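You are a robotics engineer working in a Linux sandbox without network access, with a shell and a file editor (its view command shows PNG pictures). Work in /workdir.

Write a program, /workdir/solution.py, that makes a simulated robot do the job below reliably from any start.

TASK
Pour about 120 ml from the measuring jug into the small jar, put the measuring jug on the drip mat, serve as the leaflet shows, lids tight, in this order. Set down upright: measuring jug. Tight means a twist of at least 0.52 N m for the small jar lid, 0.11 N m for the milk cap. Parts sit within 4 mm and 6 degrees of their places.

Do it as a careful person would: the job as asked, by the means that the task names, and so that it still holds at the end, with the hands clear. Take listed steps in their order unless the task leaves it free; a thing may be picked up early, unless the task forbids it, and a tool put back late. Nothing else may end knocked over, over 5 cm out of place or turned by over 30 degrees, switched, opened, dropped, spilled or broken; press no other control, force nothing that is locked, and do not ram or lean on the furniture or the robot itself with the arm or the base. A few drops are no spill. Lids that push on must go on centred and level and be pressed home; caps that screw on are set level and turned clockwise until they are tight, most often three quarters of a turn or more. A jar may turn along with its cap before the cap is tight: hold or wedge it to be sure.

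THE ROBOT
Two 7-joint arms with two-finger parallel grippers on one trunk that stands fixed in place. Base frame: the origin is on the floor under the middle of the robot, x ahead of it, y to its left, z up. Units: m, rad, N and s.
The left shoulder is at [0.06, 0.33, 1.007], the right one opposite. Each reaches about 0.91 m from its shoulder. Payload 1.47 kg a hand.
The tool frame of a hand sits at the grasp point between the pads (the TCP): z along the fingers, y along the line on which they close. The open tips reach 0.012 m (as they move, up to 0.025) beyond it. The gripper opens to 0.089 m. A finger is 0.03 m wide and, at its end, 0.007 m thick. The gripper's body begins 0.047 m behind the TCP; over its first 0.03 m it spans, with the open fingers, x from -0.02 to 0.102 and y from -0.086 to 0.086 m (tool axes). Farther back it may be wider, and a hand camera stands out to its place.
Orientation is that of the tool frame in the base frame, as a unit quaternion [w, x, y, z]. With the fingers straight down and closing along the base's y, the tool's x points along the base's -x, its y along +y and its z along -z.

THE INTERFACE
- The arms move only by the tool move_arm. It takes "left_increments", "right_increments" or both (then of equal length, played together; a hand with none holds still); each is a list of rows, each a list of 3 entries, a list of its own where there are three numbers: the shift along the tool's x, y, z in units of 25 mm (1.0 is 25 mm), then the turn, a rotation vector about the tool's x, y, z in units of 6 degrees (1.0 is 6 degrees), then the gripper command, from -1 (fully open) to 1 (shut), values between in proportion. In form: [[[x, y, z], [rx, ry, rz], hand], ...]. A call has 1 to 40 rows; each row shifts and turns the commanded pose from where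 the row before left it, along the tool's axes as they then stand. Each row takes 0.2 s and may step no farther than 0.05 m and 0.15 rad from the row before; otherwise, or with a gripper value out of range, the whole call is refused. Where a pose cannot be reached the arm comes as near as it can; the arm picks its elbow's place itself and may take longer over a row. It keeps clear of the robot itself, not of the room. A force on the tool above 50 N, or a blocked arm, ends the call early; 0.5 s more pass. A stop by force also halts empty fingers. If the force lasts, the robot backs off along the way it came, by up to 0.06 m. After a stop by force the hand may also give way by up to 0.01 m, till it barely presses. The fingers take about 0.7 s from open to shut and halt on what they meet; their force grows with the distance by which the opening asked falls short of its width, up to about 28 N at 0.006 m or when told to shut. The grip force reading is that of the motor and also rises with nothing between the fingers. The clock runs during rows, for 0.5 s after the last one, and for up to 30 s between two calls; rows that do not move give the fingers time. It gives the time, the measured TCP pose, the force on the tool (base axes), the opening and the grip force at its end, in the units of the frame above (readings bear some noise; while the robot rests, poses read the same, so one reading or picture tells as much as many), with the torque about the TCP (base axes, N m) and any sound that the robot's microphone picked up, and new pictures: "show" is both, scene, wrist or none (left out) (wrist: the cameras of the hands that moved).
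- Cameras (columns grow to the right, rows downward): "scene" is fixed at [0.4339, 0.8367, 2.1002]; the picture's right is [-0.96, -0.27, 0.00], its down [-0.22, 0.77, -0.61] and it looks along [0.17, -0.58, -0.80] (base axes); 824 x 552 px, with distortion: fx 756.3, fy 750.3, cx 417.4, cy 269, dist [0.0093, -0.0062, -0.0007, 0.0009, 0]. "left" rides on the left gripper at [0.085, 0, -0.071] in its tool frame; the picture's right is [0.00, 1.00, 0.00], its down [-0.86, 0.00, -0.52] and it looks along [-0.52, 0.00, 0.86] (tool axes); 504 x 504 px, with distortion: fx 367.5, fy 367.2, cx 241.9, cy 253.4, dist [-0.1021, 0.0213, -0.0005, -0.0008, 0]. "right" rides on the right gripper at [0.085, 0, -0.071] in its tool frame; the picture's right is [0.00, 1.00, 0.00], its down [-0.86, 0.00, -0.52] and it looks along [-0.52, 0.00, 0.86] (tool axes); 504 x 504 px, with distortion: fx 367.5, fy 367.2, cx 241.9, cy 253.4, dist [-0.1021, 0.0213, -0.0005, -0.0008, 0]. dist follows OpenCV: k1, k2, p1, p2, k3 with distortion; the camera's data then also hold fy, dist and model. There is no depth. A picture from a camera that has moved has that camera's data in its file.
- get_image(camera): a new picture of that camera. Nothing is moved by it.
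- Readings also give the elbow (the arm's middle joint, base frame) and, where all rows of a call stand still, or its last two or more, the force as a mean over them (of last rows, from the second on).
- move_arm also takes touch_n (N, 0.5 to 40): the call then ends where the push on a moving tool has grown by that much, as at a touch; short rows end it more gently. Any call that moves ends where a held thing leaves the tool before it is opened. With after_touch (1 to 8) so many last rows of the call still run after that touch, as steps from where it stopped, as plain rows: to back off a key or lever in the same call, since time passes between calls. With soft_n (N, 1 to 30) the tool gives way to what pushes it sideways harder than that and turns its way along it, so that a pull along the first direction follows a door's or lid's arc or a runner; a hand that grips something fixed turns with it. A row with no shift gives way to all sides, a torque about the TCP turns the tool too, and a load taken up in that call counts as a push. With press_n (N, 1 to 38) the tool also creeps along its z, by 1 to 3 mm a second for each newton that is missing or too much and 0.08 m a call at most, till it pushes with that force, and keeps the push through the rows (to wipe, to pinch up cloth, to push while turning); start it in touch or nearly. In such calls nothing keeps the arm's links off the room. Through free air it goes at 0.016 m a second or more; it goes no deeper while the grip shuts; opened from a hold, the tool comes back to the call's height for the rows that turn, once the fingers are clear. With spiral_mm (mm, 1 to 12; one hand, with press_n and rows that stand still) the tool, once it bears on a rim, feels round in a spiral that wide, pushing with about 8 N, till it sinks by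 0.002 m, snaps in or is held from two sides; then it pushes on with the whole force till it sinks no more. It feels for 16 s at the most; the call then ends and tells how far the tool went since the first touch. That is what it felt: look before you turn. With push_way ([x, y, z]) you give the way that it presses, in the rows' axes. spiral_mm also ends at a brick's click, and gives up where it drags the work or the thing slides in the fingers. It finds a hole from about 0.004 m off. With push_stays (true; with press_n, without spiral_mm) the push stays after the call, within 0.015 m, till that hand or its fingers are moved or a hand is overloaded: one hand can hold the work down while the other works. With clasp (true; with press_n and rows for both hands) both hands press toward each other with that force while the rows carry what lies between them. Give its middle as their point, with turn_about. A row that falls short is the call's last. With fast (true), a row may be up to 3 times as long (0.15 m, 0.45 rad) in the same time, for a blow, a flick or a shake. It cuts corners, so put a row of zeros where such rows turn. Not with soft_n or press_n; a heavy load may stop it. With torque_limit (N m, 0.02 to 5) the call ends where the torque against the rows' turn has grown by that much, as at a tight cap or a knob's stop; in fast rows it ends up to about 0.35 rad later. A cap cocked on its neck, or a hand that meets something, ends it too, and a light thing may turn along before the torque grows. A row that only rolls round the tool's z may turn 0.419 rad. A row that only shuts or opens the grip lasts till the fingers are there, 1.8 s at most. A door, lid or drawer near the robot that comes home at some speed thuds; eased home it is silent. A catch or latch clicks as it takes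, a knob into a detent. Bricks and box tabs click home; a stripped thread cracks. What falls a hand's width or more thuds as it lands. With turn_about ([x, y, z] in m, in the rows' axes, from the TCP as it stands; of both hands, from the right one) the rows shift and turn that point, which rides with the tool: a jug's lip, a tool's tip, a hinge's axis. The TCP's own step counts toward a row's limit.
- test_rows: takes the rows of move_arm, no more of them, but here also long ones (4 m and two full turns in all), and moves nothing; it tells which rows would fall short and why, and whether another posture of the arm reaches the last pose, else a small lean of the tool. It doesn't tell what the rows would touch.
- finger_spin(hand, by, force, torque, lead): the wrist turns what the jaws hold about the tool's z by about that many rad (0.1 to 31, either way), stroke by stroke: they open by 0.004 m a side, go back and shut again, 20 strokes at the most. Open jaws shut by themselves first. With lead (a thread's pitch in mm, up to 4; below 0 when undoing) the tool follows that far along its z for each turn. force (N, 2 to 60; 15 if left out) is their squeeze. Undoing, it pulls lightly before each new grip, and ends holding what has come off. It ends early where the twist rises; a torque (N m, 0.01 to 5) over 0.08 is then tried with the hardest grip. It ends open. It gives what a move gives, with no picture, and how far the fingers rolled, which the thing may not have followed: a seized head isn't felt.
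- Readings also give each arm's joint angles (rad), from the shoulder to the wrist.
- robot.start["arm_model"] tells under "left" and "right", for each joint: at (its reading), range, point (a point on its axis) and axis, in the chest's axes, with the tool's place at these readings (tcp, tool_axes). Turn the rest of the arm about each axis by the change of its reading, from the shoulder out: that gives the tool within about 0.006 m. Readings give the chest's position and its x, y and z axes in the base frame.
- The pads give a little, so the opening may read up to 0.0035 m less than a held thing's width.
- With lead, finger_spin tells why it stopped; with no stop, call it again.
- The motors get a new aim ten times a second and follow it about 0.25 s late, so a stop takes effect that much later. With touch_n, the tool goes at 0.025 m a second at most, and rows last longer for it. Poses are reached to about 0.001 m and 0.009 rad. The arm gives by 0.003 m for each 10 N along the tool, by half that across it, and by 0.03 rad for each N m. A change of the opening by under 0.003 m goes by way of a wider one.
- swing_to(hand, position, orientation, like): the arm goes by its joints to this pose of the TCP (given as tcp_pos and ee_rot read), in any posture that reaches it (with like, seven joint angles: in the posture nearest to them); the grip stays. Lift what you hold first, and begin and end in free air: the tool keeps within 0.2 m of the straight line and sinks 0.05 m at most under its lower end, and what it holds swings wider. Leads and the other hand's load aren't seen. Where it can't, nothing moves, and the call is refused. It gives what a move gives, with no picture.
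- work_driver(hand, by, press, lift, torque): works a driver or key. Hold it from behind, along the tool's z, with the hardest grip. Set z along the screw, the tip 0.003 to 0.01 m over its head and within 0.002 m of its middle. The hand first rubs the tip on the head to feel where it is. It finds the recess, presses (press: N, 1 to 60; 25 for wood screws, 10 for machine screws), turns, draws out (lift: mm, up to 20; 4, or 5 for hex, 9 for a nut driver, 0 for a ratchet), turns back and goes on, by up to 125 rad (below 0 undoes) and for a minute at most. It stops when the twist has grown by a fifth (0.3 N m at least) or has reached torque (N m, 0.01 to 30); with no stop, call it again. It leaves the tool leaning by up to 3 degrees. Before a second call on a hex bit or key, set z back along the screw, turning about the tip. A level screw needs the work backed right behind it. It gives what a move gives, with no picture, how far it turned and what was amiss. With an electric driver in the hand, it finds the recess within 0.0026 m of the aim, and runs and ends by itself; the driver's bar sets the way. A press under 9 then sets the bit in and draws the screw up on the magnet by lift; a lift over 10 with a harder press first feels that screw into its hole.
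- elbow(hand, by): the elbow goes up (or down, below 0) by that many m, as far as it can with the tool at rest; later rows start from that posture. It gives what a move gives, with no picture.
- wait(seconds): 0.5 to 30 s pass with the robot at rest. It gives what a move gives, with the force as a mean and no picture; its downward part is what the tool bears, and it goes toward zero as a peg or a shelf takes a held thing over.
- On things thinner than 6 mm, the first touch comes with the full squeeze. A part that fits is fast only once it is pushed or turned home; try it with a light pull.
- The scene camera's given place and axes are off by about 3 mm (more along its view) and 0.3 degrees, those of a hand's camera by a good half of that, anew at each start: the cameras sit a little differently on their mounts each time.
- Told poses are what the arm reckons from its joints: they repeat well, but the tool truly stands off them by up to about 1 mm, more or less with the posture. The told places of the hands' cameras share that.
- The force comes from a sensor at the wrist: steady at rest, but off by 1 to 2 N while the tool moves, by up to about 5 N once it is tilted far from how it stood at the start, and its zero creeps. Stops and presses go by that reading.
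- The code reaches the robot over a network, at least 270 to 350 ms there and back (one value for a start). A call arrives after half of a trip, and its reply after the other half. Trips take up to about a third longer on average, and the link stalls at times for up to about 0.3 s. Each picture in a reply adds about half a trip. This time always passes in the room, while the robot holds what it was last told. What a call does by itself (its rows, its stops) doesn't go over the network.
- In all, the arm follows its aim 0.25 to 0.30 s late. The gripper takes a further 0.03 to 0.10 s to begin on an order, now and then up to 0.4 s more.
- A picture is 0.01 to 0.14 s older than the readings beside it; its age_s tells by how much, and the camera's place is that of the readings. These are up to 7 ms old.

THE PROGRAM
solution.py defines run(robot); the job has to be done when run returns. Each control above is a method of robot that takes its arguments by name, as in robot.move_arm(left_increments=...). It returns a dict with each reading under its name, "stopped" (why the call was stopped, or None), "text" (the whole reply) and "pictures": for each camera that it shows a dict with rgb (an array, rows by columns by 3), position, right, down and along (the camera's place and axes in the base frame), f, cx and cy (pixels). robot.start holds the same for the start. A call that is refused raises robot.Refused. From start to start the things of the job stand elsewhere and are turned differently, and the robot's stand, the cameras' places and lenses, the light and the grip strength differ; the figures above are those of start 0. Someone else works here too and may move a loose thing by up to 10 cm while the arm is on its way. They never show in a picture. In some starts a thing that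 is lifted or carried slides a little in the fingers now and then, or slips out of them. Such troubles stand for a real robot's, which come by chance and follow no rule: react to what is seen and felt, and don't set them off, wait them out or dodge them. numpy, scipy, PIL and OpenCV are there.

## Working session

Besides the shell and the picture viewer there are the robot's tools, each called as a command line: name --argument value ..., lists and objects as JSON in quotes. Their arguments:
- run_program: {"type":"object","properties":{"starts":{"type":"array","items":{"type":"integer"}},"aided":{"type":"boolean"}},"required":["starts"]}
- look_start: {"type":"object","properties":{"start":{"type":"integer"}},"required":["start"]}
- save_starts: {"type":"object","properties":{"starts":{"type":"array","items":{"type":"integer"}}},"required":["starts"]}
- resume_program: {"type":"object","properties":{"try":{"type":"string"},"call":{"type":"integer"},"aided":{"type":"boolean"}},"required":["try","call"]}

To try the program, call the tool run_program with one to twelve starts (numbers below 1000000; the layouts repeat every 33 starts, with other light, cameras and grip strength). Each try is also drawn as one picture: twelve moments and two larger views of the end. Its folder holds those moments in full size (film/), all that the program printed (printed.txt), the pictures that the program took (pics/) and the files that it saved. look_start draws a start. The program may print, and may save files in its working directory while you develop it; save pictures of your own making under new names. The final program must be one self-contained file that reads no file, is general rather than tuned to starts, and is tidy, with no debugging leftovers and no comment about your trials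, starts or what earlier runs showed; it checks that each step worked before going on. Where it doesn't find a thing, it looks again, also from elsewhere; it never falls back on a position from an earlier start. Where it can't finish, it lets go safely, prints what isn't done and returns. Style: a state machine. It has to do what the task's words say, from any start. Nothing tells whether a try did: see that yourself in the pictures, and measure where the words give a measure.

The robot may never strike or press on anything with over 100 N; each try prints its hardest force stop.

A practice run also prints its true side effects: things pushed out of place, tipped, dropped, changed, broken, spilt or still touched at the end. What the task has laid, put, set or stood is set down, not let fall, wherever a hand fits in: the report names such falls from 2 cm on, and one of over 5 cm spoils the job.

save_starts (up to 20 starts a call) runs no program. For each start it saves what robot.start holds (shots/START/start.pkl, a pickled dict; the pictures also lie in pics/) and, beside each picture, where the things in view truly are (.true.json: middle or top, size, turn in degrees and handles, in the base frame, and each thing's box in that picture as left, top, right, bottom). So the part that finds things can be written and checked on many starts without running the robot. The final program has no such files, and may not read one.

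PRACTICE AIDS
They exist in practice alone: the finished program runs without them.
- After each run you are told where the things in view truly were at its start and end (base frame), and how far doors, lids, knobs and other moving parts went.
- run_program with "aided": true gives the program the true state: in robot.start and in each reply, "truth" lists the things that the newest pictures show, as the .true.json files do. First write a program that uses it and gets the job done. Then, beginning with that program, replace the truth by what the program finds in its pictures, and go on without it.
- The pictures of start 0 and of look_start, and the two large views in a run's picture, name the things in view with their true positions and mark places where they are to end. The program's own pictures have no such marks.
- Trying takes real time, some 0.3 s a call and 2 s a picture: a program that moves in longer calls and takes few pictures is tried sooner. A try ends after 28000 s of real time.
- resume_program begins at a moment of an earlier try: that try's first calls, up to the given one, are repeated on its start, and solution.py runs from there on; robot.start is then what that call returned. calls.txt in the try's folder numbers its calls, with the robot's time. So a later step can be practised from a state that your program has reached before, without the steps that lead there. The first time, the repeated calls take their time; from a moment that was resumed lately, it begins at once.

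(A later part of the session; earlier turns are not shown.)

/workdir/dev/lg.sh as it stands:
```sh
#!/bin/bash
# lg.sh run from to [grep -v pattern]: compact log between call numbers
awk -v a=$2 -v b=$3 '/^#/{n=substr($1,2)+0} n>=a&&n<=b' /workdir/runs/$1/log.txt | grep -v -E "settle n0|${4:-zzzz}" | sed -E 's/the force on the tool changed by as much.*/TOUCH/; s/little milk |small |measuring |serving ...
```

run_program --starts '[260,261,262,264,266,267,273,274,277,279,284,289]' --aided true

```text
start 260: the program ran to its end; ended at 1101 s after 447 calls; force stops 0; side effects: cb stirrer is still touched; picture: runs/027_start260/film.png
truly, at the start (base frame, m): measuring jug middle [0.836, 0.029, 0.961], turned -150.0 degrees; small jar middle [0.533, -0.338, 0.951], turned 123.0 degrees; drip mat middle [0.64, -0.195, 0.903], turned -90.0 degrees; little milk bottle middle [0.439, 0.228, 0.937], turned -148.0 degrees; syrup vial middle [0.457, -0.038, 0.931], turned 54.0 degrees; steel straw middle [0.53, -0.094, 0.988], turned -90.0 degrees; wooden stirrer middle [0.53, -0.134, 0.983], turned -90.0 degrees; order tag middle [0.53, -0.012, 0.931], turned -90.0 degrees; small jar lid middle [0.542, -0.351, 0.998], turned 123.0 degrees; milk cap middle [0.555, 0.273, 0.915], turned 81.0 degrees; vial cork middle [0.575, 0.042, 0.91], turned 47.0 degrees; pump collar middle [0.46, -0.2, 0.909], turned -84.0 degrees; garnish holder middle [0.53, 0.07, 0.915], turned -90.0 degrees
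truly, at the end (base frame, m): measuring jug middle [0.836, 0.029, 0.961], turned -150.0 degrees; small jar middle [0.533, -0.338, 0.951], turned 123.0 degrees; drip mat middle [0.64, -0.195, 0.903], turned -90.0 degrees; little milk bottle middle [0.439, 0.228, 0.937], turned -148.0 degrees; syrup vial middle [0.457, -0.038, 0.931], turned 54.0 degrees; steel straw middle [0.72, -0.032, 0.932], turned -27.0 degrees; wooden stirrer middle [0.133, -0.231, 0.744], turned -101.0 degrees; order tag middle [0.461, -0.106, 0.907], turned -42.0 degrees; small jar lid middle [0.542, -0.351, 0.998], turned 123.0 degrees; vial cork middle [0.575, 0.042, 0.91], turned 48.0 degrees; serving board middle [0.665, 0.03, 0.913], turned -90.0 degrees; garnish holder middle [0.524, -0.054, 0.915], turned -88.0 degrees; blender speed dial middle [0.8, 0.371, 1.066], turned to 0.0 degrees (shut 0.0, open 120.0); leaflet middle [1.041, 0.033, 1.045], turned -88.0 degrees; pump collar middle [0.46, -0.2, 0.909], turned -84.0 degrees; pulse key middle [0.805, 0.441, 1.059], slid to -0.0 (shut 0.0, open 0.002)
truly, parts that move: blender speed dial turns from 0 (shut) to 120 (open) degrees: 0 at the start, 0 to 0 on the way, 0 at the end; pulse key slides from 0 (shut) to 2 (open) mm: -0 at the start, -0 to -0 on the way, -0 at the end; frothing disc turns from 0 (shut) to 360 (open) degrees: 0 at the start, 0 to 0 on the way, 0 at the end; drive coupling turns from 0 (shut) to 360 (open) degrees: 0 at the start, 0 to 0 on the way, 0 at the end; waffle heat dial turns from 0 (shut) to 210 (open) degrees: 0 at the start, 0 to 0 on the way, 0 at the end; waffle iron lid turns from 0 (shut) to 86 (open) degrees: -0 at the start, -0 to -0 on the way, -0 at the end; top counter unit drawer slides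 from 0 (shut) to 475 (open) mm: 0 at the start, 0 to 0 on the way, 0 at the end; blender hood turns from 0 (shut) to 98 (open) degrees: -0 at the start, -0 to -0 on the way, -0 at the end
[#45 pic12] DROPPED straw [ 0.626 -0.086  0.996]
[#46 pic12] seat_straw: the straw slipped out of the fingers
[#101 pic24] seat_straw: the straw is in doubt: it was not found
[#146 pic36] seat_straw: the straw is in doubt: it was not found
[#199 pic48] seat_straw: the straw is in doubt: it was not found
[#246 pic60] seat_straw: the straw is in doubt: it was not found
[#292 pic72] seat_straw: the straw is in doubt: it was not found
[#335 pic84] seat_straw: the straw is in doubt: it was not found
[#379 pic96] seat_straw: the straw is in doubt: it was not found
[#430 pic108] seat_straw: the straw is in doubt: it was not found
[#448 pic112] DEV TIME LIMIT; undone ['pouring', 'jug on the mat', 'small jar', 'jar lid', 'milk bottle', 'milk cap', 'syrup vial', 'cork', 'straw', 'stirrer', 'order tag']

start 261: the program ran to its end; ended at 410 s after 228 calls; force stops 0; side effects: none; picture: runs/027_start261/film.png
truly, at the start (base frame, m): measuring jug middle [0.827, 0.001, 0.961], turned -53.0 degrees; small jar middle [0.624, -0.277, 0.951], turned 73.0 degrees; drip mat middle [0.64, -0.045, 0.903], turned -90.0 degrees; little milk bottle middle [0.558, 0.501, 0.92], turned -13.0 degrees; syrup vial middle [0.478, 0.509, 0.931], turned 29.0 degrees; steel straw middle [0.529, 0.052, 0.988], turned -88.0 degrees; wooden stirrer middle [0.531, 0.012, 0.983], turned -88.0 degrees; order tag middle [0.526, 0.134, 0.931], turned -88.0 degrees; small jar lid middle [0.619, -0.292, 0.998], turned 73.0 degrees; milk cap middle [0.552, 0.247, 0.915], turned 54.0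 degrees; vial cork middle [0.446, 0.377, 0.91], turned 125.0 degrees; garnish holder middle [0.522, 0.216, 0.915], turned -88.0 degrees; pump collar middle [0.46, -0.05, 0.909], turned -84.0 degrees
truly, at the end (base frame, m): measuring jug middle [0.827, 0.001, 0.961], turned -53.0 degrees; small jar middle [0.624, -0.277, 0.951], turned 73.0 degrees; drip mat middle [0.64, -0.045, 0.903], turned -90.0 degrees; little milk bottle middle [0.682, 0.175, 0.949], turned -96.0 degrees; syrup vial middle [0.686, 0.114, 0.943], turned -36.0 degrees; steel straw middle [0.529, 0.052, 0.988], turned -88.0 degrees; wooden stirrer middle [0.531, 0.012, 0.983], turned -88.0 degrees; order tag middle [0.526, 0.134, 0.931], turned -88.0 degrees; small jar lid middle [0.619, -0.292, 0.998], turned 73.0 degrees; milk cap middle [0.682, 0.175, 0.987], turned 87.0 degrees; vial cork middle [0.686, 0.114, 0.975], turned 133.0 degrees
truly, parts that move: blender speed dial turns from 0 (shut) to 120 (open) degrees: 0 at the start, 0 to 0 on the way, 0 at the end; pulse key slides from 0 (shut) to 2 (open) mm: -0 at the start, -0 to -0 on the way, -0 at the end; frothing disc turns from 0 (shut) to 360 (open) degrees: 0 at the start, 0 to 0 on the way, 0 at the end; drive coupling turns from 0 (shut) to 360 (open) degrees: 0 at the start, 0 to 0 on the way, 0 at the end; waffle heat dial turns from 0 (shut) to 210 (open) degrees: 0 at the start, 0 to 0 on the way, 0 at the end; waffle iron lid turns from 0 (shut) to 86 (open) degrees: -0 at the start, -0 to -0 on the way, -0 at the end; top counter unit drawer slides from 0 (shut) to 475 (open) mm: 0 at the start, 0 to 0 on the way, 0 at the end; right counter cupboard door turns from 0 (shut) to 108 (open) degrees: 0 at the start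, 0 to 0 on the way, 0 at the end
[#64 pic15] DROPPED milk bottle [0.627 0.458 0.96 ]
[#65 pic15] seat_bottle: the milk bottle slipped out of the fingers
[#108 pic22] DROPPED milk cap [0.596 0.216 0.993]
[#109 pic22] fit_cap: the milk cap slipped out of the fingers
[#153 pic29] DROPPED syrup vial [0.638 0.313 1.027]
[#154 pic29] seat_vial: the syrup vial slipped out of the fingers
[#198 pic36] DROPPED cork [0.511 0.332 0.975]
[#199 pic36] fit_cork: the cork slipped out of the fingers
[#228 pic42] Not done: pouring, jug on the mat, small jar, jar lid, milk cap, straw, stirrer, order tag

start 262: the program ran to its end; ended at 562 s after 271 calls; force stops 0; side effects: none; picture: runs/027_start262/film.png
truly, at the start (base frame, m): measuring jug middle [0.835, 0.134, 0.961], turned -161.0 degrees; small jar middle [0.534, -0.215, 0.951], turned 98.0 degrees; drip mat middle [0.568, -0.059, 0.903], turned -175.0 degrees; little milk bottle middle [0.619, 0.44, 0.937], turned 34.0 degrees; syrup vial middle [0.528, 0.438, 0.939], turned 13.0 degrees; steel straw middle [0.53, 0.106, 0.988], turned -90.0 degrees; wooden stirrer middle [0.53, 0.066, 0.983], turned -90.0 degrees; order tag middle [0.53, 0.188, 0.931], turned -90.0 degrees; small jar lid middle [0.536, -0.231, 0.998], turned 98.0 degrees; milk cap middle [0.447, 0.511, 0.907], turned -59.0 degrees; vial cork middle [0.553, 0.527, 0.91], turned 116.0 degrees; pump collar middle [0.46, 0.0, 0.909], turned -84.0 degrees; garnish holder middle [0.53, 0.27, 0.915], turned -90.0 degrees; waffle heat dial middle [0.682, -0.119, 0.964], turned to 0.0 degrees (shut 0.0, open 210.0)
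truly, at the end (base frame, m): measuring jug middle [0.835, 0.134, 0.961], turned -161.0 degrees; small jar middle [0.534, -0.215, 0.951], turned 98.0 degrees; drip mat middle [0.568, -0.059, 0.903], turned -175.0 degrees; little milk bottle middle [0.619, 0.44, 0.937], turned 34.0 degrees; syrup vial middle [0.528, 0.438, 0.939], turned 13.0 degrees; steel straw middle [0.7, 0.108, 0.984], turned -60.0 degrees; wooden stirrer middle [0.585, 0.163, 0.906], turned -12.0 degrees; order tag middle [0.53, 0.188, 0.931], turned -90.0 degrees; small jar lid middle [0.536, -0.231, 0.998], turned 98.0 degrees; milk cap middle [0.447, 0.511, 0.907], turned -59.0 degrees; vial cork middle [0.553, 0.527, 0.91], turned 116.0 degrees
truly, parts that move: waffle heat dial turns from 0 (shut) to 210 (open) degrees: 0 at the start, 0 to 0 on the way, 0 at the end; blender speed dial turns from 0 (shut) to 120 (open) degrees: 0 at the start, 0 to 0 on the way, 0 at the end; frothing disc turns from 0 (shut) to 360 (open) degrees: 0 at the start, 0 to 0 on the way, 0 at the end; waffle iron lid turns from 0 (shut) to 86 (open) degrees: -0 at the start, -0 to -0 on the way, -0 at the end; top counter unit drawer slides from 0 (shut) to 475 (open) mm: 0 at the start, 0 to 0 on the way, 0 at the end; blender hood turns from 0 (shut) to 98 (open) degrees: -0 at the start, -0 to -0 on the way, -0 at the end
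[#40 pic10] DROPPED straw [0.623 0.122 0.992]
[#41 pic10] seat_straw: the straw slipped out of the fingers
[#90 pic22] seat_straw: the straw is in doubt: it was not found
[#113 pic26] seat_straw: the serving board is in doubt: it is not seen in its place
[#191 pic38] DROPPED stirrer [0.579 0.078 0.979]
[#192 pic38] seat_stirrer: the stirrer slipped out of the fingers
[#199 pic40] seat_stirrer: no hand can get at the stirrer
[#199 pic40] seat_stirrer: no hand can get at the stirrer
[#223 pic46] seat_stirrer: no hand can get at the stirrer
[#223 pic46] seat_stirrer: no hand can get at the stirrer
[#223 pic46] seat_stirrer: no hand can get at the stirrer
[#247 pic52] seat_stirrer: no hand can get at the stirrer
[#247 pic52] seat_stirrer: no hand can get at the stirrer
[#247 pic52] seat_stirrer: no hand can get at the stirrer
[#270 pic58] seat_stirrer: no hand can get at the stirrer
[#271 pic58] Not done: pouring, jug on the mat, small jar, jar lid, milk bottle, milk cap, syrup vial, cork, stirrer, order tag

start 264: the program ran to its end; ended at 237 s after 120 calls; force stops 0; side effects: none; picture: runs/027_start264/film.png
truly, at the start (base frame, m): measuring jug middle [0.904, 0.159, 0.961], turned 118.0 degrees; small jar middle [0.503, -0.255, 0.951], turned 87.0 degrees; drip mat middle [0.656, -0.28, 0.903], turned 95.0 degrees; little milk bottle middle [0.564, 0.381, 0.937], turned -133.0 degrees; syrup vial middle [0.508, 0.215, 0.931], turned 93.0 degrees; steel straw middle [0.589, -0.051, 0.988], turned -89.0 degrees; wooden stirrer middle [0.589, -0.091, 0.983], turned -89.0 degrees; order tag middle [0.587, 0.031, 0.931], turned -89.0 degrees; small jar lid middle [0.502, -0.271, 0.998], turned 87.0 degrees; milk cap middle [0.49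, -0.008, 0.907], turned 10.0 degrees; vial cork middle [0.651, 0.375, 0.91], turned -94.0 degrees; pump collar middle [0.51, -0.15, 0.909], turned -84.0 degrees; garnish holder middle [0.586, 0.113, 0.915], turned -89.0 degrees
truly, at the end (base frame, m): measuring jug middle [0.904, 0.159, 0.961], turned 118.0 degrees; small jar middle [0.503, -0.255, 0.951], turned 87.0 degrees; drip mat middle [0.656, -0.28, 0.903], turned 95.0 degrees; little milk bottle middle [0.564, 0.381, 0.937], turned -133.0 degrees; syrup vial middle [0.508, 0.215, 0.931], turned 93.0 degrees; steel straw middle [0.638, -0.036, 0.98], turned -84.0 degrees; wooden stirrer middle [0.589, -0.091, 0.983], turned -89.0 degrees; order tag middle [0.587, 0.031, 0.931], turned -89.0 degrees; small jar lid middle [0.502, -0.271, 0.998], turned 87.0 degrees; milk cap middle [0.49, -0.008, 0.907], turned 10.0 degrees; vial cork middle [0.651, 0.375, 0.91], turned -94.0 degrees
truly, parts that move: blender speed dial turns from 0 (shut) to 120 (open) degrees: 0 at the start, 0 to 0 on the way, 0 at the end; pulse key slides from 0 (shut) to 2 (open) mm: -0 at the start, -0 to -0 on the way, -0 at the end; frothing disc turns from 0 (shut) to 360 (open) degrees: 0 at the start, 0 to 0 on the way, 0 at the end; drive coupling turns from 0 (shut) to 360 (open) degrees: 0 at the start, 0 to 0 on the way, 0 at the end; waffle heat dial turns from 0 (shut) to 210 (open) degrees: 0 at the start, 0 to 0 on the way, 0 at the end; waffle iron lid turns from 0 (shut) to 86 (open) degrees: -0 at the start, -0 to -0 on the way, -0 at the end; top counter unit drawer slides from 0 (shut) to 475 (open) mm: 0 at the start, 0 to 0 on the way, 0 at the end; blender hood turns from 0 (shut) to 98 (open) degrees: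 -0 at the start, -0 to -0 on the way, -0 at the end
[#37 pic10] DROPPED straw [ 0.637 -0.035  0.977]
[#38 pic10] seat_straw: the straw slipped out of the fingers
[#48 pic12] seat_straw: no hand can get at the straw
[#48 pic12] seat_straw: no hand can get at the straw
[#74 pic18] seat_straw: no hand can get at the straw
[#74 pic18] seat_straw: no hand can get at the straw
[#74 pic18] seat_straw: no hand can get at the straw
[#96 pic24] seat_straw: no hand can get at the straw
[#96 pic24] seat_straw: no hand can get at the straw
[#96 pic24] seat_straw: no hand can get at the straw
[#119 pic30] seat_straw: no hand can get at the straw
[#120 pic30] Not done: pouring, jug on the mat, small jar, jar lid, milk bottle, milk cap, syrup vial, cork, straw, stirrer, order tag

start 266: the program ran to its end; ended at 1082 s after 454 calls; force stops 1, the hardest at 65 N; side effects: none; picture: runs/027_start266/film.png
truly, at the start (base frame, m): measuring jug middle [0.809, 0.096, 0.961], turned -31.0 degrees; small jar middle [0.468, -0.368, 0.951], turned 87.0 degrees; drip mat middle [0.59, -0.195, 0.903], turned -90.0 degrees; little milk bottle middle [0.508, 0.128, 0.945], turned 72.0 degrees; syrup vial middle [0.474, -0.212, 0.931], turned -53.0 degrees; steel straw middle [0.48, -0.094, 0.988], turned -90.0 degrees; wooden stirrer middle [0.48, -0.134, 0.983], turned -90.0 degrees; order tag middle [0.48, -0.012, 0.931], turned -90.0 degrees; small jar lid middle [0.467, -0.384, 0.998], turned 87.0 degrees; milk cap middle [0.449, 0.402, 0.907], turned -157.0 degrees; vial cork middle [0.422, -0.026, 0.91], turned 122.0 degrees; garnish holder middle [0.48, 0.07, 0.915], turned -90.0 degrees; pump collar middle [0.41, -0.2, 0.909], turned -84.0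 degrees; serving board middle [0.615, 0.03, 0.913], turned -90.0 degrees
truly, at the end (base frame, m): measuring jug middle [0.809, 0.096, 0.961], turned -31.0 degrees; small jar middle [0.468, -0.368, 0.951], turned 87.0 degrees; drip mat middle [0.59, -0.195, 0.903], turned -90.0 degrees; little milk bottle middle [0.495, 0.245, 0.92], turned 124.0 degrees; syrup vial middle [0.474, -0.212, 0.931], turned -53.0 degrees; steel straw middle [0.527, -0.177, 0.906], turned -1.0 degrees; wooden stirrer middle [0.439, -0.047, 0.983], turned -69.0 degrees; order tag middle [0.424, 0.078, 0.931], turned -87.0 degrees; small jar lid middle [0.467, -0.384, 0.998], turned 87.0 degrees; milk cap middle [0.449, 0.402, 0.907], turned -157.0 degrees; vial cork middle [0.389, -0.015, 0.91], turned -141.0 degrees; jar lid middle [0.589, 0.564, 1.026], turned 117.0 degrees
truly, parts that move: blender speed dial turns from 0 (shut) to 120 (open) degrees: 0 at the start, 0 to 0 on the way, 0 at the end; pulse key slides from 0 (shut) to 2 (open) mm: -0 at the start, -0 to -0 on the way, -0 at the end; waffle heat dial turns from 0 (shut) to 210 (open) degrees: 0 at the start, 0 to 0 on the way, 0 at the end; waffle iron lid turns from 0 (shut) to 86 (open) degrees: -0 at the start, -0 to -0 on the way, -0 at the end; top counter unit drawer slides from 0 (shut) to 475 (open) mm: 0 at the start, 0 to 0 on the way, 0 at the end; frothing disc turns from 0 (shut) to 360 (open) degrees: 0 at the start, 0 to 0 on the way, 0 at the end
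[#44 pic12] DROPPED straw [ 0.524 -0.091  1.057]
[#45 pic12] seat_straw: the straw slipped out of the fingers
[#97 pic24] seat_straw: the straw is in doubt: it was not found
[#149 pic36] seat_straw: the straw is in doubt: it was not found
[#196 pic48] seat_straw: the straw is in doubt: it was not found
[#244 pic60] seat_straw: the straw is in doubt: it was not found
[#292 pic72] seat_straw: the straw is in doubt: it was not found
[#344 pic84] seat_straw: the straw is in doubt: it was not found
[#400 pic96] seat_straw: the straw is in doubt: it was not found
[#408 pic98] seat_straw: no hand can get at the straw
[#453 pic108] seat_straw: the right hand was stopped: stopped in row 3 (right hand): the force on the tool passed its limit at 65 N (the readings are from after the stop); the commanded pose is now the measured one
[#454 pic108] Not done: pouring, jug on the mat, small jar, jar lid, milk bottle, milk cap, syrup vial, cork, straw, stirrer, order tag

start 267: the program ran to its end; ended at 488 s after 248 calls; force stops 0; side effects: none; picture: runs/027_start267/film.png
truly, at the start (base frame, m): measuring jug middle [0.912, 0.162, 0.961], turned 59.0 degrees; small jar middle [0.619, -0.337, 0.951], turned -88.0 degrees; drip mat middle [0.644, -0.13, 0.903], turned 169.0 degrees; little milk bottle middle [0.485, 0.264, 0.937], turned 141.0 degrees; syrup vial middle [0.642, 0.285, 0.931], turned -157.0 degrees; steel straw middle [0.58, 0.056, 0.988], turned -90.0 degrees; wooden stirrer middle [0.58, 0.016, 0.983], turned -90.0 degrees; order tag middle [0.58, 0.138, 0.931], turned -90.0 degrees; small jar lid middle [0.618, -0.321, 0.998], turned -88.0 degrees; milk cap middle [0.656, 0.41, 0.907], turned -143.0 degrees; vial cork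 middle [0.463, 0.11, 0.91], turned -97.0 degrees; garnish holder middle [0.58, 0.22, 0.915], turned -90.0 degrees; pump collar middle [0.51, -0.05, 0.909], turned -84.0 degrees
truly, at the end (base frame, m): measuring jug middle [0.912, 0.162, 0.961], turned 59.0 degrees; small jar middle [0.467, 0.017, 0.951], turned -106.0 degrees; drip mat middle [0.644, -0.13, 0.903], turned 169.0 degrees; little milk bottle middle [0.485, 0.264, 0.937], turned 141.0 degrees; syrup vial middle [0.642, 0.285, 0.931], turned -157.0 degrees; steel straw middle [0.58, 0.056, 0.988], turned -90.0 degrees; wooden stirrer middle [0.58, 0.016, 0.983], turned -90.0 degrees; order tag middle [0.627, 0.134, 0.907], turned -90.0 degrees; small jar lid middle [0.461, 0.166, 0.907], turned 119.0 degrees; milk cap middle [0.656, 0.41, 0.907], turned -143.0 degrees
truly, parts that move: blender speed dial turns from 0 (shut) to 120 (open) degrees: 0 at the start, 0 to 0 on the way, 0 at the end; pulse key slides from 0 (shut) to 2 (open) mm: -0 at the start, -0 to -0 on the way, -0 at the end; frothing disc turns from 0 (shut) to 360 (open) degrees: 0 at the start, 0 to 0 on the way, 0 at the end; drive coupling turns from 0 (shut) to 360 (open) degrees: 0 at the start, 0 to 0 on the way, 0 at the end; waffle heat dial turns from 0 (shut) to 210 (open) degrees: 0 at the start, 0 to 0 on the way, 0 at the end; waffle iron lid turns from 0 (shut) to 86 (open) degrees: -0 at the start, -0 to -0 on the way, -0 at the end; top counter unit drawer slides from 0 (shut) to 475 (open) mm: 0 at the start, 0 to 0 on the way, 0 at the end; blender hood turns from 0 (shut) to 98 (open) degrees: -0 at the start, -0 to -0 on the way, -0 at the end
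[#135 pic25] DROPPED jar lid [0.496 0.197 1.056]
[#136 pic25] lay_lid_aside: the jar lid slipped out of the fingers
[#156 pic28] DROPPED order tag [0.602 0.14  0.967]
[#157 pic28] seat_tag: the order tag slipped out of the fingers
[#165 pic30] seat_tag: no hand can get at the order tag
[#165 pic30] seat_tag: no hand can get at the order tag
[#201 pic39] seat_tag: no hand can get at the order tag
[#201 pic39] seat_tag: no hand can get at the order tag
[#201 pic39] seat_tag: no hand can get at the order tag
[#222 pic45] seat_tag: no hand can get at the order tag
[#222 pic45] seat_tag: no hand can get at the order tag
[#222 pic45] seat_tag: no hand can get at the order tag
[#247 pic51] seat_tag: no hand can get at the order tag
[#248 pic51] Not done: pouring, jug on the mat, small jar, jar lid, milk bottle, milk cap, syrup vial, cork, straw, stirrer, order tag

start 273: the program ran to its end; ended at 648 s after 346 calls; force stops 0; side effects: none; picture: runs/027_start273/film.png
truly, at the start (base frame, m): measuring jug middle [0.819, -0.071, 0.961], turned 122.0 degrees; small jar middle [0.524, -0.311, 0.951], turned 98.0 degrees; drip mat middle [0.64, -0.195, 0.903], turned -90.0 degrees; little milk bottle middle [0.509, 0.377, 0.937], turned 59.0 degrees; syrup vial middle [0.61, 0.325, 0.931], turned 150.0 degrees; steel straw middle [0.53, -0.094, 0.988], turned -90.0 degrees; wooden stirrer middle [0.53, -0.134, 0.983], turned -90.0 degrees; order tag middle [0.53, -0.012, 0.931], turned -90.0 degrees; small jar lid middle [0.527, -0.326, 0.998], turned 98.0 degrees; milk cap middle [0.446, -0.012, 0.907], turned -78.0 degrees; vial cork middle [0.617, 0.22, 0.91], turned -122.0 degrees; garnish holder middle [0.53, 0.07, 0.915], turned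 -90.0 degrees
truly, at the end (base frame, m): measuring jug middle [0.819, -0.071, 0.961], turned 122.0 degrees; small jar middle [0.524, -0.311, 0.951], turned 98.0 degrees; drip mat middle [0.64, -0.195, 0.903], turned -90.0 degrees; little milk bottle middle [0.682, 0.025, 0.949], turned -6.0 degrees; syrup vial middle [0.685, -0.036, 0.943], turned 112.0 degrees; steel straw middle [0.53, -0.094, 0.988], turned -90.0 degrees; wooden stirrer middle [0.53, -0.134, 0.983], turned -90.0 degrees; order tag middle [0.53, -0.012, 0.931], turned -90.0 degrees; small jar lid middle [0.527, -0.326, 0.998], turned 98.0 degrees; milk cap middle [0.682, 0.025, 0.987], turned -92.0 degrees; vial cork middle [0.685, -0.036, 0.975], turned 140.0 degrees
truly, parts that move: blender speed dial turns from 0 (shut) to 120 (open) degrees: 0 at the start, 0 to 0 on the way, 0 at the end; pulse key slides from 0 (shut) to 2 (open) mm: -0 at the start, -0 to -0 on the way, -0 at the end; frothing disc turns from 0 (shut) to 360 (open) degrees: 0 at the start, 0 to 0 on the way, 0 at the end; drive coupling turns from 0 (shut) to 360 (open) degrees: 0 at the start, 0 to 0 on the way, 0 at the end; waffle heat dial turns from 0 (shut) to 210 (open) degrees: 0 at the start, 0 to 0 on the way, 0 at the end; waffle iron lid turns from 0 (shut) to 86 (open) degrees: -0 at the start, -0 to -0 on the way, -0 at the end; top counter unit drawer slides from 0 (shut) to 475 (open) mm: 0 at the start, 0 to 0 on the way, 0 at the end; second counter unit drawer slides from 0 (shut) to 475 (open) mm: 0 at the start, 0 to 0 on the way, 0 at the end
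[#45 pic12] DROPPED milk bottle [0.563 0.312 1.004]
[#46 pic12] seat_bottle: the milk bottle slipped out of the fingers
[#57 pic15] seat_bottle: the milk bottle is in doubt: it is not seen in its place
[#95 pic22] fit_cap: the left hand was stopped: stopped in row 5 (left hand): the held thing left the tool; the commanded pose is now the measured one
[#120 pic25] DROPPED milk cap [0.572 0.018 1.042]
[#121 pic25] fit_cap: the milk cap slipped out of the fingers
[#211 pic40] DROPPED syrup vial [0.651 0.182 0.987]
[#212 pic40] seat_vial: the syrup vial slipped out of the fingers
[#236 pic44] seat_vial: the syrup vial met something on its way down
[#271 pic51] fit_cork: the cork is in doubt: it is not seen in its place
[#307 pic57] DROPPED cork [0.697 0.147 0.992]
[#308 pic57] fit_cork: the cork slipped out of the fingers
[#346 pic63] Not done: pouring, jug on the mat, small jar, jar lid, milk cap, straw, stirrer, order tag

start 274: the program ran to its end; ended at 1043 s after 445 calls; force stops 0; side effects: none; picture: runs/027_start274/film.png
truly, at the start (base frame, m): measuring jug middle [0.824, 0.113, 0.961], turned -165.0 degrees; small jar middle [0.511, -0.285, 0.951], turned 177.0 degrees; drip mat middle [0.53, -0.13, 0.903], turned 72.0 degrees; little milk bottle middle [0.571, 0.405, 0.937], turned 120.0 degrees; syrup vial middle [0.469, 0.404, 0.939], turned 86.0 degrees; steel straw middle [0.48, 0.056, 0.988], turned -90.0 degrees; wooden stirrer middle [0.48, 0.016, 0.983], turned -90.0 degrees; order tag middle [0.48, 0.138, 0.931], turned -90.0 degrees; small jar lid middle [0.526, -0.286, 0.998], turned 177.0 degrees; milk cap middle [0.563, 0.543, 0.907], turned -123.0 degrees; vial cork middle [0.392, 0.408, 0.91], turned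 24.0 degrees; pump collar middle [0.41, -0.05, 0.909], turned -84.0 degrees; garnish holder middle [0.48, 0.22, 0.915], turned -90.0 degrees; waffle heat dial middle [0.632, -0.169, 0.964], turned to 0.0 degrees (shut 0.0, open 210.0); serving board middle [0.615, 0.18, 0.913], turned -90.0 degrees
truly, at the end (base frame, m): measuring jug middle [0.824, 0.113, 0.961], turned -165.0 degrees; small jar middle [0.511, -0.285, 0.951], turned 177.0 degrees; drip mat middle [0.53, -0.13, 0.903], turned 72.0 degrees; little milk bottle middle [0.571, 0.405, 0.937], turned 120.0 degrees; syrup vial middle [0.469, 0.404, 0.939], turned 86.0 degrees; steel straw middle [0.649, 0.057, 0.984], turned -12.0 degrees; wooden stirrer middle [0.521, -0.043, 0.912], turned -167.0 degrees; order tag middle [0.48, 0.138, 0.931], turned -90.0 degrees; small jar lid middle [0.526, -0.286, 0.998], turned 177.0 degrees; milk cap middle [0.563, 0.543, 0.907], turned -123.0 degrees; vial cork middle [0.392, 0.408, 0.91], turned 24.0 degrees
truly, parts that move: waffle heat dial turns from 0 (shut) to 210 (open) degrees: 0 at the start, 0 to 0 on the way, 0 at the end; blender speed dial turns from 0 (shut) to 120 (open) degrees: 0 at the start, 0 to 0 on the way, 0 at the end; frothing disc turns from 0 (shut) to 360 (open) degrees: 0 at the start, 0 to 0 on the way, 0 at the end; waffle iron lid turns from 0 (shut) to 86 (open) degrees: -0 at the start, -0 to -0 on the way, -0 at the end; top counter unit drawer slides from 0 (shut) to 475 (open) mm: 0 at the start, 0 to 0 on the way, 0 at the end; blender hood turns from 0 (shut) to 98 (open) degrees: -0 at the start, -0 to -0 on the way, -0 at the end
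[#56 pic13] DROPPED straw [0.578 0.063 0.986]
[#57 pic13] seat_straw: the straw slipped out of the fingers
[#107 pic25] seat_straw: the straw is in doubt: it was not found
[#164 pic37] seat_straw: the straw is in doubt: it was not found
[#216 pic49] seat_straw: the straw is in doubt: it was not found
[#227 pic51] seat_straw: no hand can get at the straw
[#227 pic51] seat_straw: no hand can get at the straw
[#302 pic69] seat_straw: the straw is in doubt: it was not found
[#329 pic73] seat_straw: the straw has swung in the fingers
[#363 pic79] DROPPED stirrer [0.508 0.023 0.955]
[#364 pic79] seat_stirrer: the stirrer slipped out of the fingers
[#374 pic81] seat_stirrer: no hand can get at the stirrer
[#374 pic81] seat_stirrer: no hand can get at the stirrer
[#398 pic87] seat_stirrer: no hand can get at the stirrer
[#398 pic87] seat_stirrer: no hand can get at the stirrer
[#398 pic87] seat_stirrer: no hand can get at the stirrer
[#421 pic93] seat_stirrer: no hand can get at the stirrer
[#421 pic93] seat_stirrer: no hand can get at the stirrer
[#421 pic93] seat_stirrer: no hand can get at the stirrer
[#444 pic99] seat_stirrer: no hand can get at the stirrer
[#445 pic99] Not done: pouring, jug on the mat, small jar, jar lid, milk bottle, milk cap, syrup vial, cork, stirrer, order tag

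start 277: the program ran to its end; ended at 1100 s after 641 calls; force stops 0; side effects: cb cap is still touched; picture: runs/027_start277/film.png
truly, at the start (base frame, m): measuring jug middle [0.768, 0.106, 0.961], turned -21.0 degrees; small jar middle [0.516, -0.192, 0.951], turned -31.0 degrees; drip mat middle [0.59, 0.005, 0.903], turned -90.0 degrees; little milk bottle middle [0.475, 0.353, 0.945], turned 149.0 degrees; syrup vial middle [0.509, 0.241, 0.939], turned -93.0 degrees; steel straw middle [0.48, 0.106, 0.988], turned -90.0 degrees; wooden stirrer middle [0.48, 0.066, 0.983], turned -90.0 degrees; order tag middle [0.48, 0.188, 0.931], turned -90.0 degrees; small jar lid middle [0.502, -0.184, 0.998], turned -31.0 degrees; milk cap middle [0.528, 0.551, 0.907], turned -175.0 degrees; vial cork middle [0.412, 0.138, 0.91], turned 53.0 degrees; pump collar middle [0.41, 0.0, 0.909], turned -84.0 degrees; garnish holder middle [0.48, 0.27, 0.915], turned -90.0 degrees; serving board middle [0.615, 0.23, 0.913], turned -90.0 degrees
truly, at the end (base frame, m): measuring jug middle [0.768, 0.106, 0.961], turned -21.0 degrees; small jar middle [0.516, -0.192, 0.951], turned -31.0 degrees; drip mat middle [0.59, 0.005, 0.903], turned -90.0 degrees; little milk bottle middle [0.632, 0.225, 0.949], turned -72.0 degrees; syrup vial middle [0.509, 0.241, 0.939], turned -93.0 degrees; steel straw middle [0.48, 0.106, 0.988], turned -90.0 degrees; wooden stirrer middle [0.48, 0.066, 0.983], turned -90.0 degrees; order tag middle [0.48, 0.188, 0.931], turned -90.0 degrees; small jar lid middle [0.502, -0.184, 0.998], turned -31.0 degrees; milk cap middle [0.632, 0.227, 0.993], turned 61.0 degrees; vial cork middle [0.412, 0.138, 0.91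], turned 53.0 degrees; serving board middle [0.615, 0.23, 0.913], turned -90.0 degrees; garnish holder middle [0.48, 0.27, 0.915], turned -90.0 degrees; pump collar middle [0.41, 0.0, 0.909], turned -84.0 degrees; waffle heat dial middle [0.632, -0.119, 0.964], turned to 0.0 degrees (shut 0.0, open 210.0); leaflet middle [1.01, 0.23, 1.045], turned -90.0 degrees
truly, parts that move: blender speed dial turns from 0 (shut) to 120 (open) degrees: 0 at the start, 0 to 0 on the way, 0 at the end; pulse key slides from 0 (shut) to 2 (open) mm: -0 at the start, -0 to -0 on the way, -0 at the end; frothing disc turns from 0 (shut) to 360 (open) degrees: 0 at the start, 0 to 0 on the way, 0 at the end; waffle heat dial turns from 0 (shut) to 210 (open) degrees: 0 at the start, 0 to 0 on the way, 0 at the end; waffle iron lid turns from 0 (shut) to 86 (open) degrees: -0 at the start, -0 to -0 on the way, -0 at the end; top counter unit drawer slides from 0 (shut) to 475 (open) mm: 0 at the start, 0 to 0 on the way, 0 at the end; second counter unit drawer slides from 0 (shut) to 475 (open) mm: 0 at the start, 0 to 0 on the way, 0 at the end; right counter cupboard door turns from 0 (shut) to 108 (open) degrees: 0 at the start, 0 to 0 on the way, 0 at the end
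[#44 pic12] DROPPED milk bottle [0.54  0.312 0.995]
[#45 pic12] seat_bottle: the milk bottle slipped out of the fingers
[#107 pic22] DROPPED milk cap [0.575 0.478 0.968]
[#108 pic22] fit_cap: the milk cap slipped out of the fingers
[#142 pic30] fit_cap: the milk cap is in doubt: it has moved
[#153 pic33] fit_cap: the milk cap is in doubt: it has moved
[#281 pic51] fit_cap: the milk cap did not go into its place
[#388 pic55] fit_cap: the milk cap did not go into its place
[#453 pic60] fit_cap: the milk cap did not go into its place
[#596 pic67] fit_cap: the milk cap did not go into its place
[#642 pic72] DEV TIME LIMIT; undone ['pouring', 'jug on the mat', 'small jar', 'jar lid', 'milk cap', 'syrup vial', 'cork', 'straw', 'stirrer', 'order tag']

start 279: the program ran to its end; ended at 1036 s after 484 calls; force stops 1, the hardest at 67 N; side effects: none; picture: runs/027_start279/film.png
truly, at the start (base frame, m): measuring jug middle [0.817, 0.146, 0.961], turned -55.0 degrees; small jar middle [0.446, -0.304, 0.951], turned 119.0 degrees; drip mat middle [0.569, -0.139, 0.903], turned 179.0 degrees; little milk bottle middle [0.409, 0.326, 0.937], turned 118.0 degrees; syrup vial middle [0.408, 0.199, 0.931], turned -154.0 degrees; steel straw middle [0.497, -0.009, 0.988], turned -91.0 degrees; wooden stirrer middle [0.496, -0.049, 0.983], turned -91.0 degrees; order tag middle [0.498, 0.073, 0.931], turned -91.0 degrees; small jar lid middle [0.454, -0.317, 0.998], turned 119.0 degrees; milk cap middle [0.43, -0.028, 0.907], turned 9.0 degrees; vial cork middle [0.397, 0.112, 0.91], turned -26.0 degrees; pump collar middle [0.41, -0.1, 0.909], turned -84.0 degrees; garnish holder middle [0.499, 0.155, 0.915], turned -91.0 degrees
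truly, at the end (base frame, m): measuring jug middle [0.817, 0.146, 0.961], turned -55.0 degrees; small jar middle [0.362, 0.031, 0.951], turned -152.0 degrees; drip mat middle [0.605, -0.229, 0.903], turned -139.0 degrees; little milk bottle middle [0.409, 0.326, 0.937], turned 118.0 degrees; syrup vial middle [0.408, 0.199, 0.931], turned -154.0 degrees; steel straw middle [0.512, -0.152, 0.988], turned -117.0 degrees; wooden stirrer middle [0.516, -0.195, 0.983], turned -90.0 degrees; order tag middle [0.554, 0.045, 0.925], turned 89.0 degrees; small jar lid middle [0.404, -0.092, 0.915], turned 68.0 degrees; milk cap middle [0.43, -0.028, 0.907], turned 9.0 degrees; jar lid middle [0.586, 0.652, 1.026], turned 115.0 degrees
truly, parts that move: blender speed dial turns from 0 (shut) to 120 (open) degrees: 0 at the start, 0 to 0 on the way, 0 at the end; pulse key slides from 0 (shut) to 2 (open) mm: -0 at the start, -0 to -0 on the way, -0 at the end; frothing disc turns from 0 (shut) to 360 (open) degrees: 0 at the start, 0 to 0 on the way, 0 at the end; waffle heat dial turns from 0 (shut) to 210 (open) degrees: 0 at the start, 0 to 0 on the way, 0 at the end; waffle iron lid turns from 0 (shut) to 86 (open) degrees: -0 at the start, -0 to -0 on the way, -0 at the end; top counter unit drawer slides from 0 (shut) to 475 (open) mm: 0 at the start, 0 to 0 on the way, 0 at the end; second counter unit drawer slides from 0 (shut) to 475 (open) mm: 0 at the start, 0 to 0 on the way, 0 at the end; drive coupling turns from 0 (shut) to 360 (open) degrees: 0 at the start, 0 to 0 on the way, 0 at the end
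[#105 pic17] DROPPED jar lid [ 0.394 -0.069  1.059]
[#106 pic17] lay_lid_aside: the jar lid slipped out of the fingers
[#126 pic20] DROPPED order tag [0.538 0.079 0.971]
[#127 pic20] seat_tag: the order tag slipped out of the fingers
[#173 pic32] seat_tag: the order tag is in doubt: it was not found
[#225 pic44] seat_tag: the order tag is in doubt: it was not found
[#239 pic47] seat_tag: no hand can get at the order tag
[#239 pic47] seat_tag: no hand can get at the order tag
[#239 pic47] seat_tag: no hand can get at the order tag
[#280 pic56] seat_tag: the right arm was stopped on its way: stopped (right hand): the force on the tool passed its limit at 67 N (the readings are from after the stop); the commanded pose is now the measured one
[#379 pic80] seat_tag: the pump collar is in doubt: it was not found
[#437 pic92] seat_tag: the pump collar is in doubt: it was not found
[#482 pic104] seat_tag: the pump collar is in doubt: it was not found
[#484 pic104] Not done: pouring, jug on the mat, small jar, jar lid, milk bottle, milk cap, syrup vial, cork, straw, stirrer, order tag

start 284: the program ran to its end; ended at 309 s after 153 calls; force stops 0; side effects: none; picture: runs/027_start284/film.png
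truly, at the start (base frame, m): measuring jug middle [0.72, 0.309, 0.961], turned 70.0 degrees; small jar middle [0.517, -0.111, 0.951], turned -19.0 degrees; drip mat middle [0.729, -0.024, 0.903], turned 179.0 degrees; little milk bottle middle [0.354, 0.277, 0.937], turned 92.0 degrees; syrup vial middle [0.496, 0.489, 0.931], turned 169.0 degrees; steel straw middle [0.43, 0.056, 0.988], turned -90.0 degrees; wooden stirrer middle [0.43, 0.016, 0.983], turned -90.0 degrees; order tag middle [0.43, 0.138, 0.931], turned -90.0 degrees; small jar lid middle [0.502, -0.106, 0.998], turned -19.0 degrees; milk cap middle [0.333, 0.371, 0.907], turned -149.0 degrees; vial cork middle [0.315, 0.153, 0.91], turned 49.0 degrees; pump collar middle [0.36, -0.05, 0.909], turned -84.0 degrees; garnish holder middle [0.43, 0.22, 0.915], turned -90.0 degrees; waffle heat dial middle [0.582, -0.169, 0.964], turned to 0.0 degrees (shut 0.0, open 210.0); serving board middle [0.565, 0.18, 0.913], turned -90.0 degrees
truly, at the end (base frame, m): measuring jug middle [0.72, 0.309, 0.961], turned 70.0 degrees; small jar middle [0.517, -0.111, 0.951], turned -19.0 degrees; drip mat middle [0.729, -0.024, 0.903], turned 179.0 degrees; little milk bottle middle [0.354, 0.277, 0.937], turned 92.0 degrees; syrup vial middle [0.496, 0.489, 0.931], turned 169.0 degrees; steel straw middle [0.558, 0.073, 0.932], turned -85.0 degrees; wooden stirrer middle [0.43, 0.016, 0.983], turned -90.0 degrees; order tag middle [0.43, 0.138, 0.931], turned -90.0 degrees; small jar lid middle [0.502, -0.106, 0.998], turned -19.0 degrees; milk cap middle [0.333, 0.371, 0.907], turned -149.0 degrees; vial cork middle [0.315, 0.153, 0.91], turned 49.0 degrees; jar lid middle [0.538, 0.771, 1.026], turned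 111.0 degrees
truly, parts that move: waffle heat dial turns from 0 (shut) to 210 (open) degrees: 0 at the start, 0 to 0 on the way, 0 at the end; blender speed dial turns from 0 (shut) to 120 (open) degrees: 0 at the start, 0 to 0 on the way, 0 at the end; frothing disc turns from 0 (shut) to 360 (open) degrees: 0 at the start, 0 to 0 on the way, 0 at the end; pulse key slides from 0 (shut) to 2 (open) mm: -0 at the start, -0 to -0 on the way, -0 at the end; waffle iron lid turns from 0 (shut) to 86 (open) degrees: -0 at the start, -0 to -0 on the way, -0 at the end; second counter unit drawer slides from 0 (shut) to 475 (open) mm: 0 at the start, 0 to 0 on the way, 0 at the end; top counter unit drawer slides from 0 (shut) to 475 (open) mm: 0 at the start, 0 to 0 on the way, 0 at the end
[#46 pic12] DROPPED straw [0.502 0.062 0.99 ]
[#47 pic12] seat_straw: the straw slipped out of the fingers
[#85 pic22] seat_straw: no hand can get at the straw
[#85 pic22] seat_straw: no hand can get at the straw
[#106 pic28] seat_straw: no hand can get at the straw
[#106 pic28] seat_straw: no hand can get at the straw
[#106 pic28] seat_straw: no hand can get at the straw
[#129 pic34] seat_straw: no hand can get at the straw
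[#129 pic34] seat_straw: no hand can get at the straw
[#129 pic34] seat_straw: no hand can get at the straw
[#152 pic40] seat_straw: no hand can get at the straw
[#153 pic40] Not done: pouring, jug on the mat, small jar, jar lid, milk bottle, milk cap, syrup vial, cork, straw, stirrer, order tag

start 289: the program ran to its end; ended at 513 s after 283 calls; force stops 0; side effects: none; picture: runs/027_start289/film.png
truly, at the start (base frame, m): measuring jug middle [0.78, 0.071, 0.961], turned 102.0 degrees; small jar middle [0.392, -0.19, 0.951], turned -108.0 degrees; drip mat middle [0.59, 0.005, 0.903], turned -90.0 degrees; little milk bottle middle [0.532, 0.61, 0.937], turned 165.0 degrees; syrup vial middle [0.368, 0.346, 0.931], turned -179.0 degrees; steel straw middle [0.48, 0.106, 0.988], turned -90.0 degrees; wooden stirrer middle [0.48, 0.066, 0.983], turned -90.0 degrees; order tag middle [0.48, 0.188, 0.931], turned -90.0 degrees; small jar lid middle [0.397, -0.175, 0.998], turned -108.0 degrees; milk cap middle [0.56, 0.513, 0.907], turned -27.0 degrees; vial cork middle [0.475, 0.445, 0.918], turned -157.0 degrees; pump collar middle [0.41, 0.0, 0.909], turned -84.0 degrees
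truly, at the end (base frame, m): measuring jug middle [0.78, 0.071, 0.961], turned 102.0 degrees; small jar middle [0.392, -0.19, 0.951], turned -108.0 degrees; drip mat middle [0.59, 0.005, 0.903], turned -90.0 degrees; little milk bottle middle [0.63, 0.225, 0.949], turned 70.0 degrees; syrup vial middle [0.636, 0.164, 0.943], turned 172.0 degrees; steel straw middle [0.48, 0.106, 0.988], turned -90.0 degrees; wooden stirrer middle [0.48, 0.066, 0.983], turned -90.0 degrees; order tag middle [0.48, 0.188, 0.931], turned -90.0 degrees; small jar lid middle [0.397, -0.175, 0.998], turned -108.0 degrees; milk cap middle [0.63, 0.225, 0.987], turned -40.0 degrees; vial cork middle [0.636, 0.164, 0.975], turned 30.0 degrees
truly, parts that move: blender speed dial turns from 0 (shut) to 120 (open) degrees: 0 at the start, 0 to 0 on the way, 0 at the end; pulse key slides from 0 (shut) to 2 (open) mm: -0 at the start, -0 to -0 on the way, -0 at the end; frothing disc turns from 0 (shut) to 360 (open) degrees: 0 at the start, 0 to 0 on the way, 0 at the end; drive coupling turns from 0 (shut) to 360 (open) degrees: 0 at the start, 0 to 0 on the way, 0 at the end; waffle heat dial turns from 0 (shut) to 210 (open) degrees: 0 at the start, 0 to 0 on the way, 0 at the end; waffle iron lid turns from 0 (shut) to 86 (open) degrees: -0 at the start, -0 to -0 on the way, -0 at the end; top counter unit drawer slides from 0 (shut) to 475 (open) mm: 0 at the start, 0 to 0 on the way, 0 at the end; right counter cupboard door turns from 0 (shut) to 108 (open) degrees: 0 at the start, 0 to 0 on the way, 0 at the end
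[#30 pic10] seat_bottle: the milk bottle is in doubt: it is not seen in its place
[#48 pic13] DROPPED milk bottle [0.567 0.427 0.969]
[#49 pic13] seat_bottle: the milk bottle slipped out of the fingers
[#127 pic28] fit_cap: the milk cap is in doubt: it is not seen in its place
[#145 pic31] DROPPED milk cap [0.61  0.482 0.958]
[#146 pic31] fit_cap: the milk cap slipped out of the fingers
[#189 pic38] DROPPED syrup vial [0.432 0.314 0.984]
[#190 pic38] seat_vial: the syrup vial slipped out of the fingers
[#232 pic45] DROPPED cork [0.524 0.396 0.98 ]
[#233 pic45] fit_cork: the cork slipped out of the fingers
[#283 pic54] Not done: pouring, jug on the mat, small jar, jar lid, milk cap, straw, stirrer, order tag
```

```bash
cd /workdir
dev/lg.sh 027_start279 262 282 | cut -c1-420 | tail -14; echo; dev/lg.sh 027_start266 425 455 | cut -c1-420 | tail -16
```

```text
#263 553.1 r travel/glide/move n3 [.4368,-.113,1.1524] [-.3,.4,-1.0] [-.06,-.03,.0] .0889 .1 y-104.8 
#264 556.0 r travel/<genexpr>/swing n0 [.3309,-.1584,1.1875] [.2,.3,-.8] [-.09,-.06,-.05] .0889 .1 y-29.7 
#265 558.0 r travel/glide/move n5 [.3304,-.1579,1.0971] [.3,.1,-.6] [-.05,-.03,-.03] .0889 .0 y-30.4 | P53r | TRACK board l0.81 c0.82 n4884 moved[-.4 -. -.2] err? | TRACK garnish holder l0.59 c0.78 n3045 moved[-1.9 2.2 -.] err(-2.8,100.4,-.2) yaw0.3 lean0.1/0 | TRACK drip mat l0.20 c0.36 n838 moved[9.1 -10. .] err(-13.5,49.5,.4) yaw65.5 lean0.0/0 | TRACK jug l0.60 c0.95 n1649 moved[.3 .3 .] err(.5,1.1,.3) yaw0.7 lean
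#268 563.1 r travel/glide/move n3 [.3307,-.1576,1.1425] [.2,.1,-.9] [-.08,-.08,-.03] .0889 .0 y-30.4 
#269 568.6 r travel/<genexpr>/swing n0 [.4669,-.1114,1.139] [-.1,.0,-1.0] [.01,-.01,.0] .0889 .1 y164.9 | P54r | FIND drip mat 1p q0.60 h1 [.589 -.198 .9] err(-1.4,-.1,.6) yaw90.1 lean0.0/0 cpu0.5
#272 574.2 r travel/<genexpr>/swing n0 [.4936,-.3104,1.0174] [-.1,.1,-1.0] [.12,-.08,.0] .0889 .0 y59.0 
#273 575.8 r travel/glide/move n3 [.5239,-.3101,.9841] [.0,.2,-.7] [.08,-.05,.01] .0889 .0 y60.0 | P55r | FIND drip mat 2p q0.73 h1 [.588 -.198 .9] err(-1.8,-.2,.5) yaw89.9 lean0.2/0 cpu0.3
#276 580.0 r travel/glide/move n5 [.5242,-.3097,1.0748] [-.1,.0,-1.0] [.11,-.08,-.01] .0889 .0 y60.6 
#277 583.2 r travel/<genexpr>/swing n0 [.3958,-.0362,1.2235] [-.2,.1,-1.0] [-.02,-.02,.0] .0889 .0 y-164.9 | P56r | FIND straw 1p q0.55 h1 [.476 -.002 .906] err(-23.3,29.5,-82.0) lean90.0/5 cpu2.0 | OTHER POSTURE [.57 -.28 -.81 2.59 1.28 1.2 -2.34] [.681 -.281 -.771 2.375 1.122 1.302 -2.443]
#280 589.6 r travel/<genexpr>/swing n0 [.4518,-.1674,1.0565] [-.4,.9,2.6] [.15,-.22,.03] .0889 .9 y134.5 the force on the tool passed its limit at 67 N (the readings 
!! seat_tag: the right arm was stopped on its way: stopped (right hand): the force on the tool passed its limit at 67 N (the readings are from after the stop); the commanded pose is now the 
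#281 591.3 r travel/glide/move n3 [.4538,-.1661,1.1005] [-.1,.1,-1.0] [.14,-.02,-.01] .0889 .1 y131.7 | OTHER POSTURE [1.58 .03 -1.22 1.07 .21 2.26 -.6] [1.367 .019 -.997 1.072 .197 2.253 -.586]
#282 594.2 r travel/<genexpr>/swing n0 [.3645,-.1568,1.2754] [-.3,.6,-1.0] [-.05,.0,.01] .0889 .1 y61.5 

#434 1026.8 r travel/<genexpr>/swing n0 [.2001,-.6204,1.2197] [-.2,-.3,.5] [.03,-.01,.02] .0888 .1 y-50.2 
#435 1031.1 l travel/<genexpr>/swing n0 [.4521,.1706,1.1492] [.2,.1,.0] [.0,.05,-.01] .0888 .0 y105.1 | P105l | FIND garnish holder 1p q0.84 h1 [.48 .025 .9] err(-.6,-.7,-.3) yaw-.3 lean0.0/0 cpu0.9
#438 1037.3 l travel/<genexpr>/swing n0 [.1993,.6205,1.2199] [.3,.4,.0] [-.04,.05,.0] .0888 .0 y50.1 
#439 1040.9 r travel/<genexpr>/swing n0 [.4407,-.1261,1.1297] [-.2,.1,.9] [-.07,-.02,.01] .0888 .1 y-104.9 | P106r | FIND garnish holder 2p q0.84 h1 [.481 .025 .9] err(-.4,-.6,-.4) yaw-.2 lean0.1/0 cpu1.8
#442 1046.4 r travel/<genexpr>/swing n0 [.3935,-.2307,1.2188] [-.2,-.5,.6] [.03,.0,.03] .0888 .0 y-150.0 | P107r | FIND stirrer 1p q0.46 h1 [.677 -.126 .907] err(117.7,58.4,-76.0) lean90.0/5 cpu2.6
#445 1055.0 r travel/<genexpr>/swing n0 [.2002,-.6207,1.2194] [-.1,.0,.8] [-.04,.0,.03] .0888 .1 y-49.9 
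#446 1057.3 l travel/<genexpr>/swing n0 [.2622,.1559,1.2588] [.9,.7,.5] [-.11,.15,.03] .0888 .2 y-96.3 
#447 1059.8 l travel/<genexpr>/swing n0 [.5294,-.1063,1.0375] [.0,-.1,-.5] [.03,-.01,.0] .0888 .0 y164.8 | P108l | FIND stirrer 2p q0.59 h1 [.518 -.111 .915] err(31.5,-2.4,-68.0) lean90.0/5 cpu6.6
#450 1070.4 l travel/<genexpr>/swing n0 [.3677,.3505,1.2886] [.1,.6,.3] [-.08,.05,.0] .0888 .0 y-78.4 
#451 1072.8 l travel/<genexpr>/swing n0 [.1994,.6198,1.2204] [-.1,.1,.5] [.0,.02,.0] .0888 .1 y50.1 
#452 1076.7 r travel/<genexpr>/swing n0 [.4285,-.0949,1.0554] [2.0,-8.9,31.4] [1.98,-.02,.05] .0888 .0 y-60.0 
#453 1077.9 r travel/glide/move n4 [.429,-.0909,1.0549] [-.6,-1.5,4.0] [.29,.04,.27] .0888 .0 y-65.7 the force on the tool passed its limit at 65 N (the readings 
!! seat_straw: the right hand was stopped: stopped in row 3 (right hand): the force on the tool passed its limit at 65 N (the readings are from after the stop); the commanded pose is now the
#454 1081.8 r travel/<genexpr>/swing n0 [.2001,-.6198,1.2199] [-.3,-.5,.7] [.04,-.03,.02] .0888 .0 y-50.1 
!! Not done: pouring, jug on the mat, jar, jar lid, bottle, cap, vial, cork, straw, stirrer, order tag
END cpu 269 real 1608 MB 276
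```

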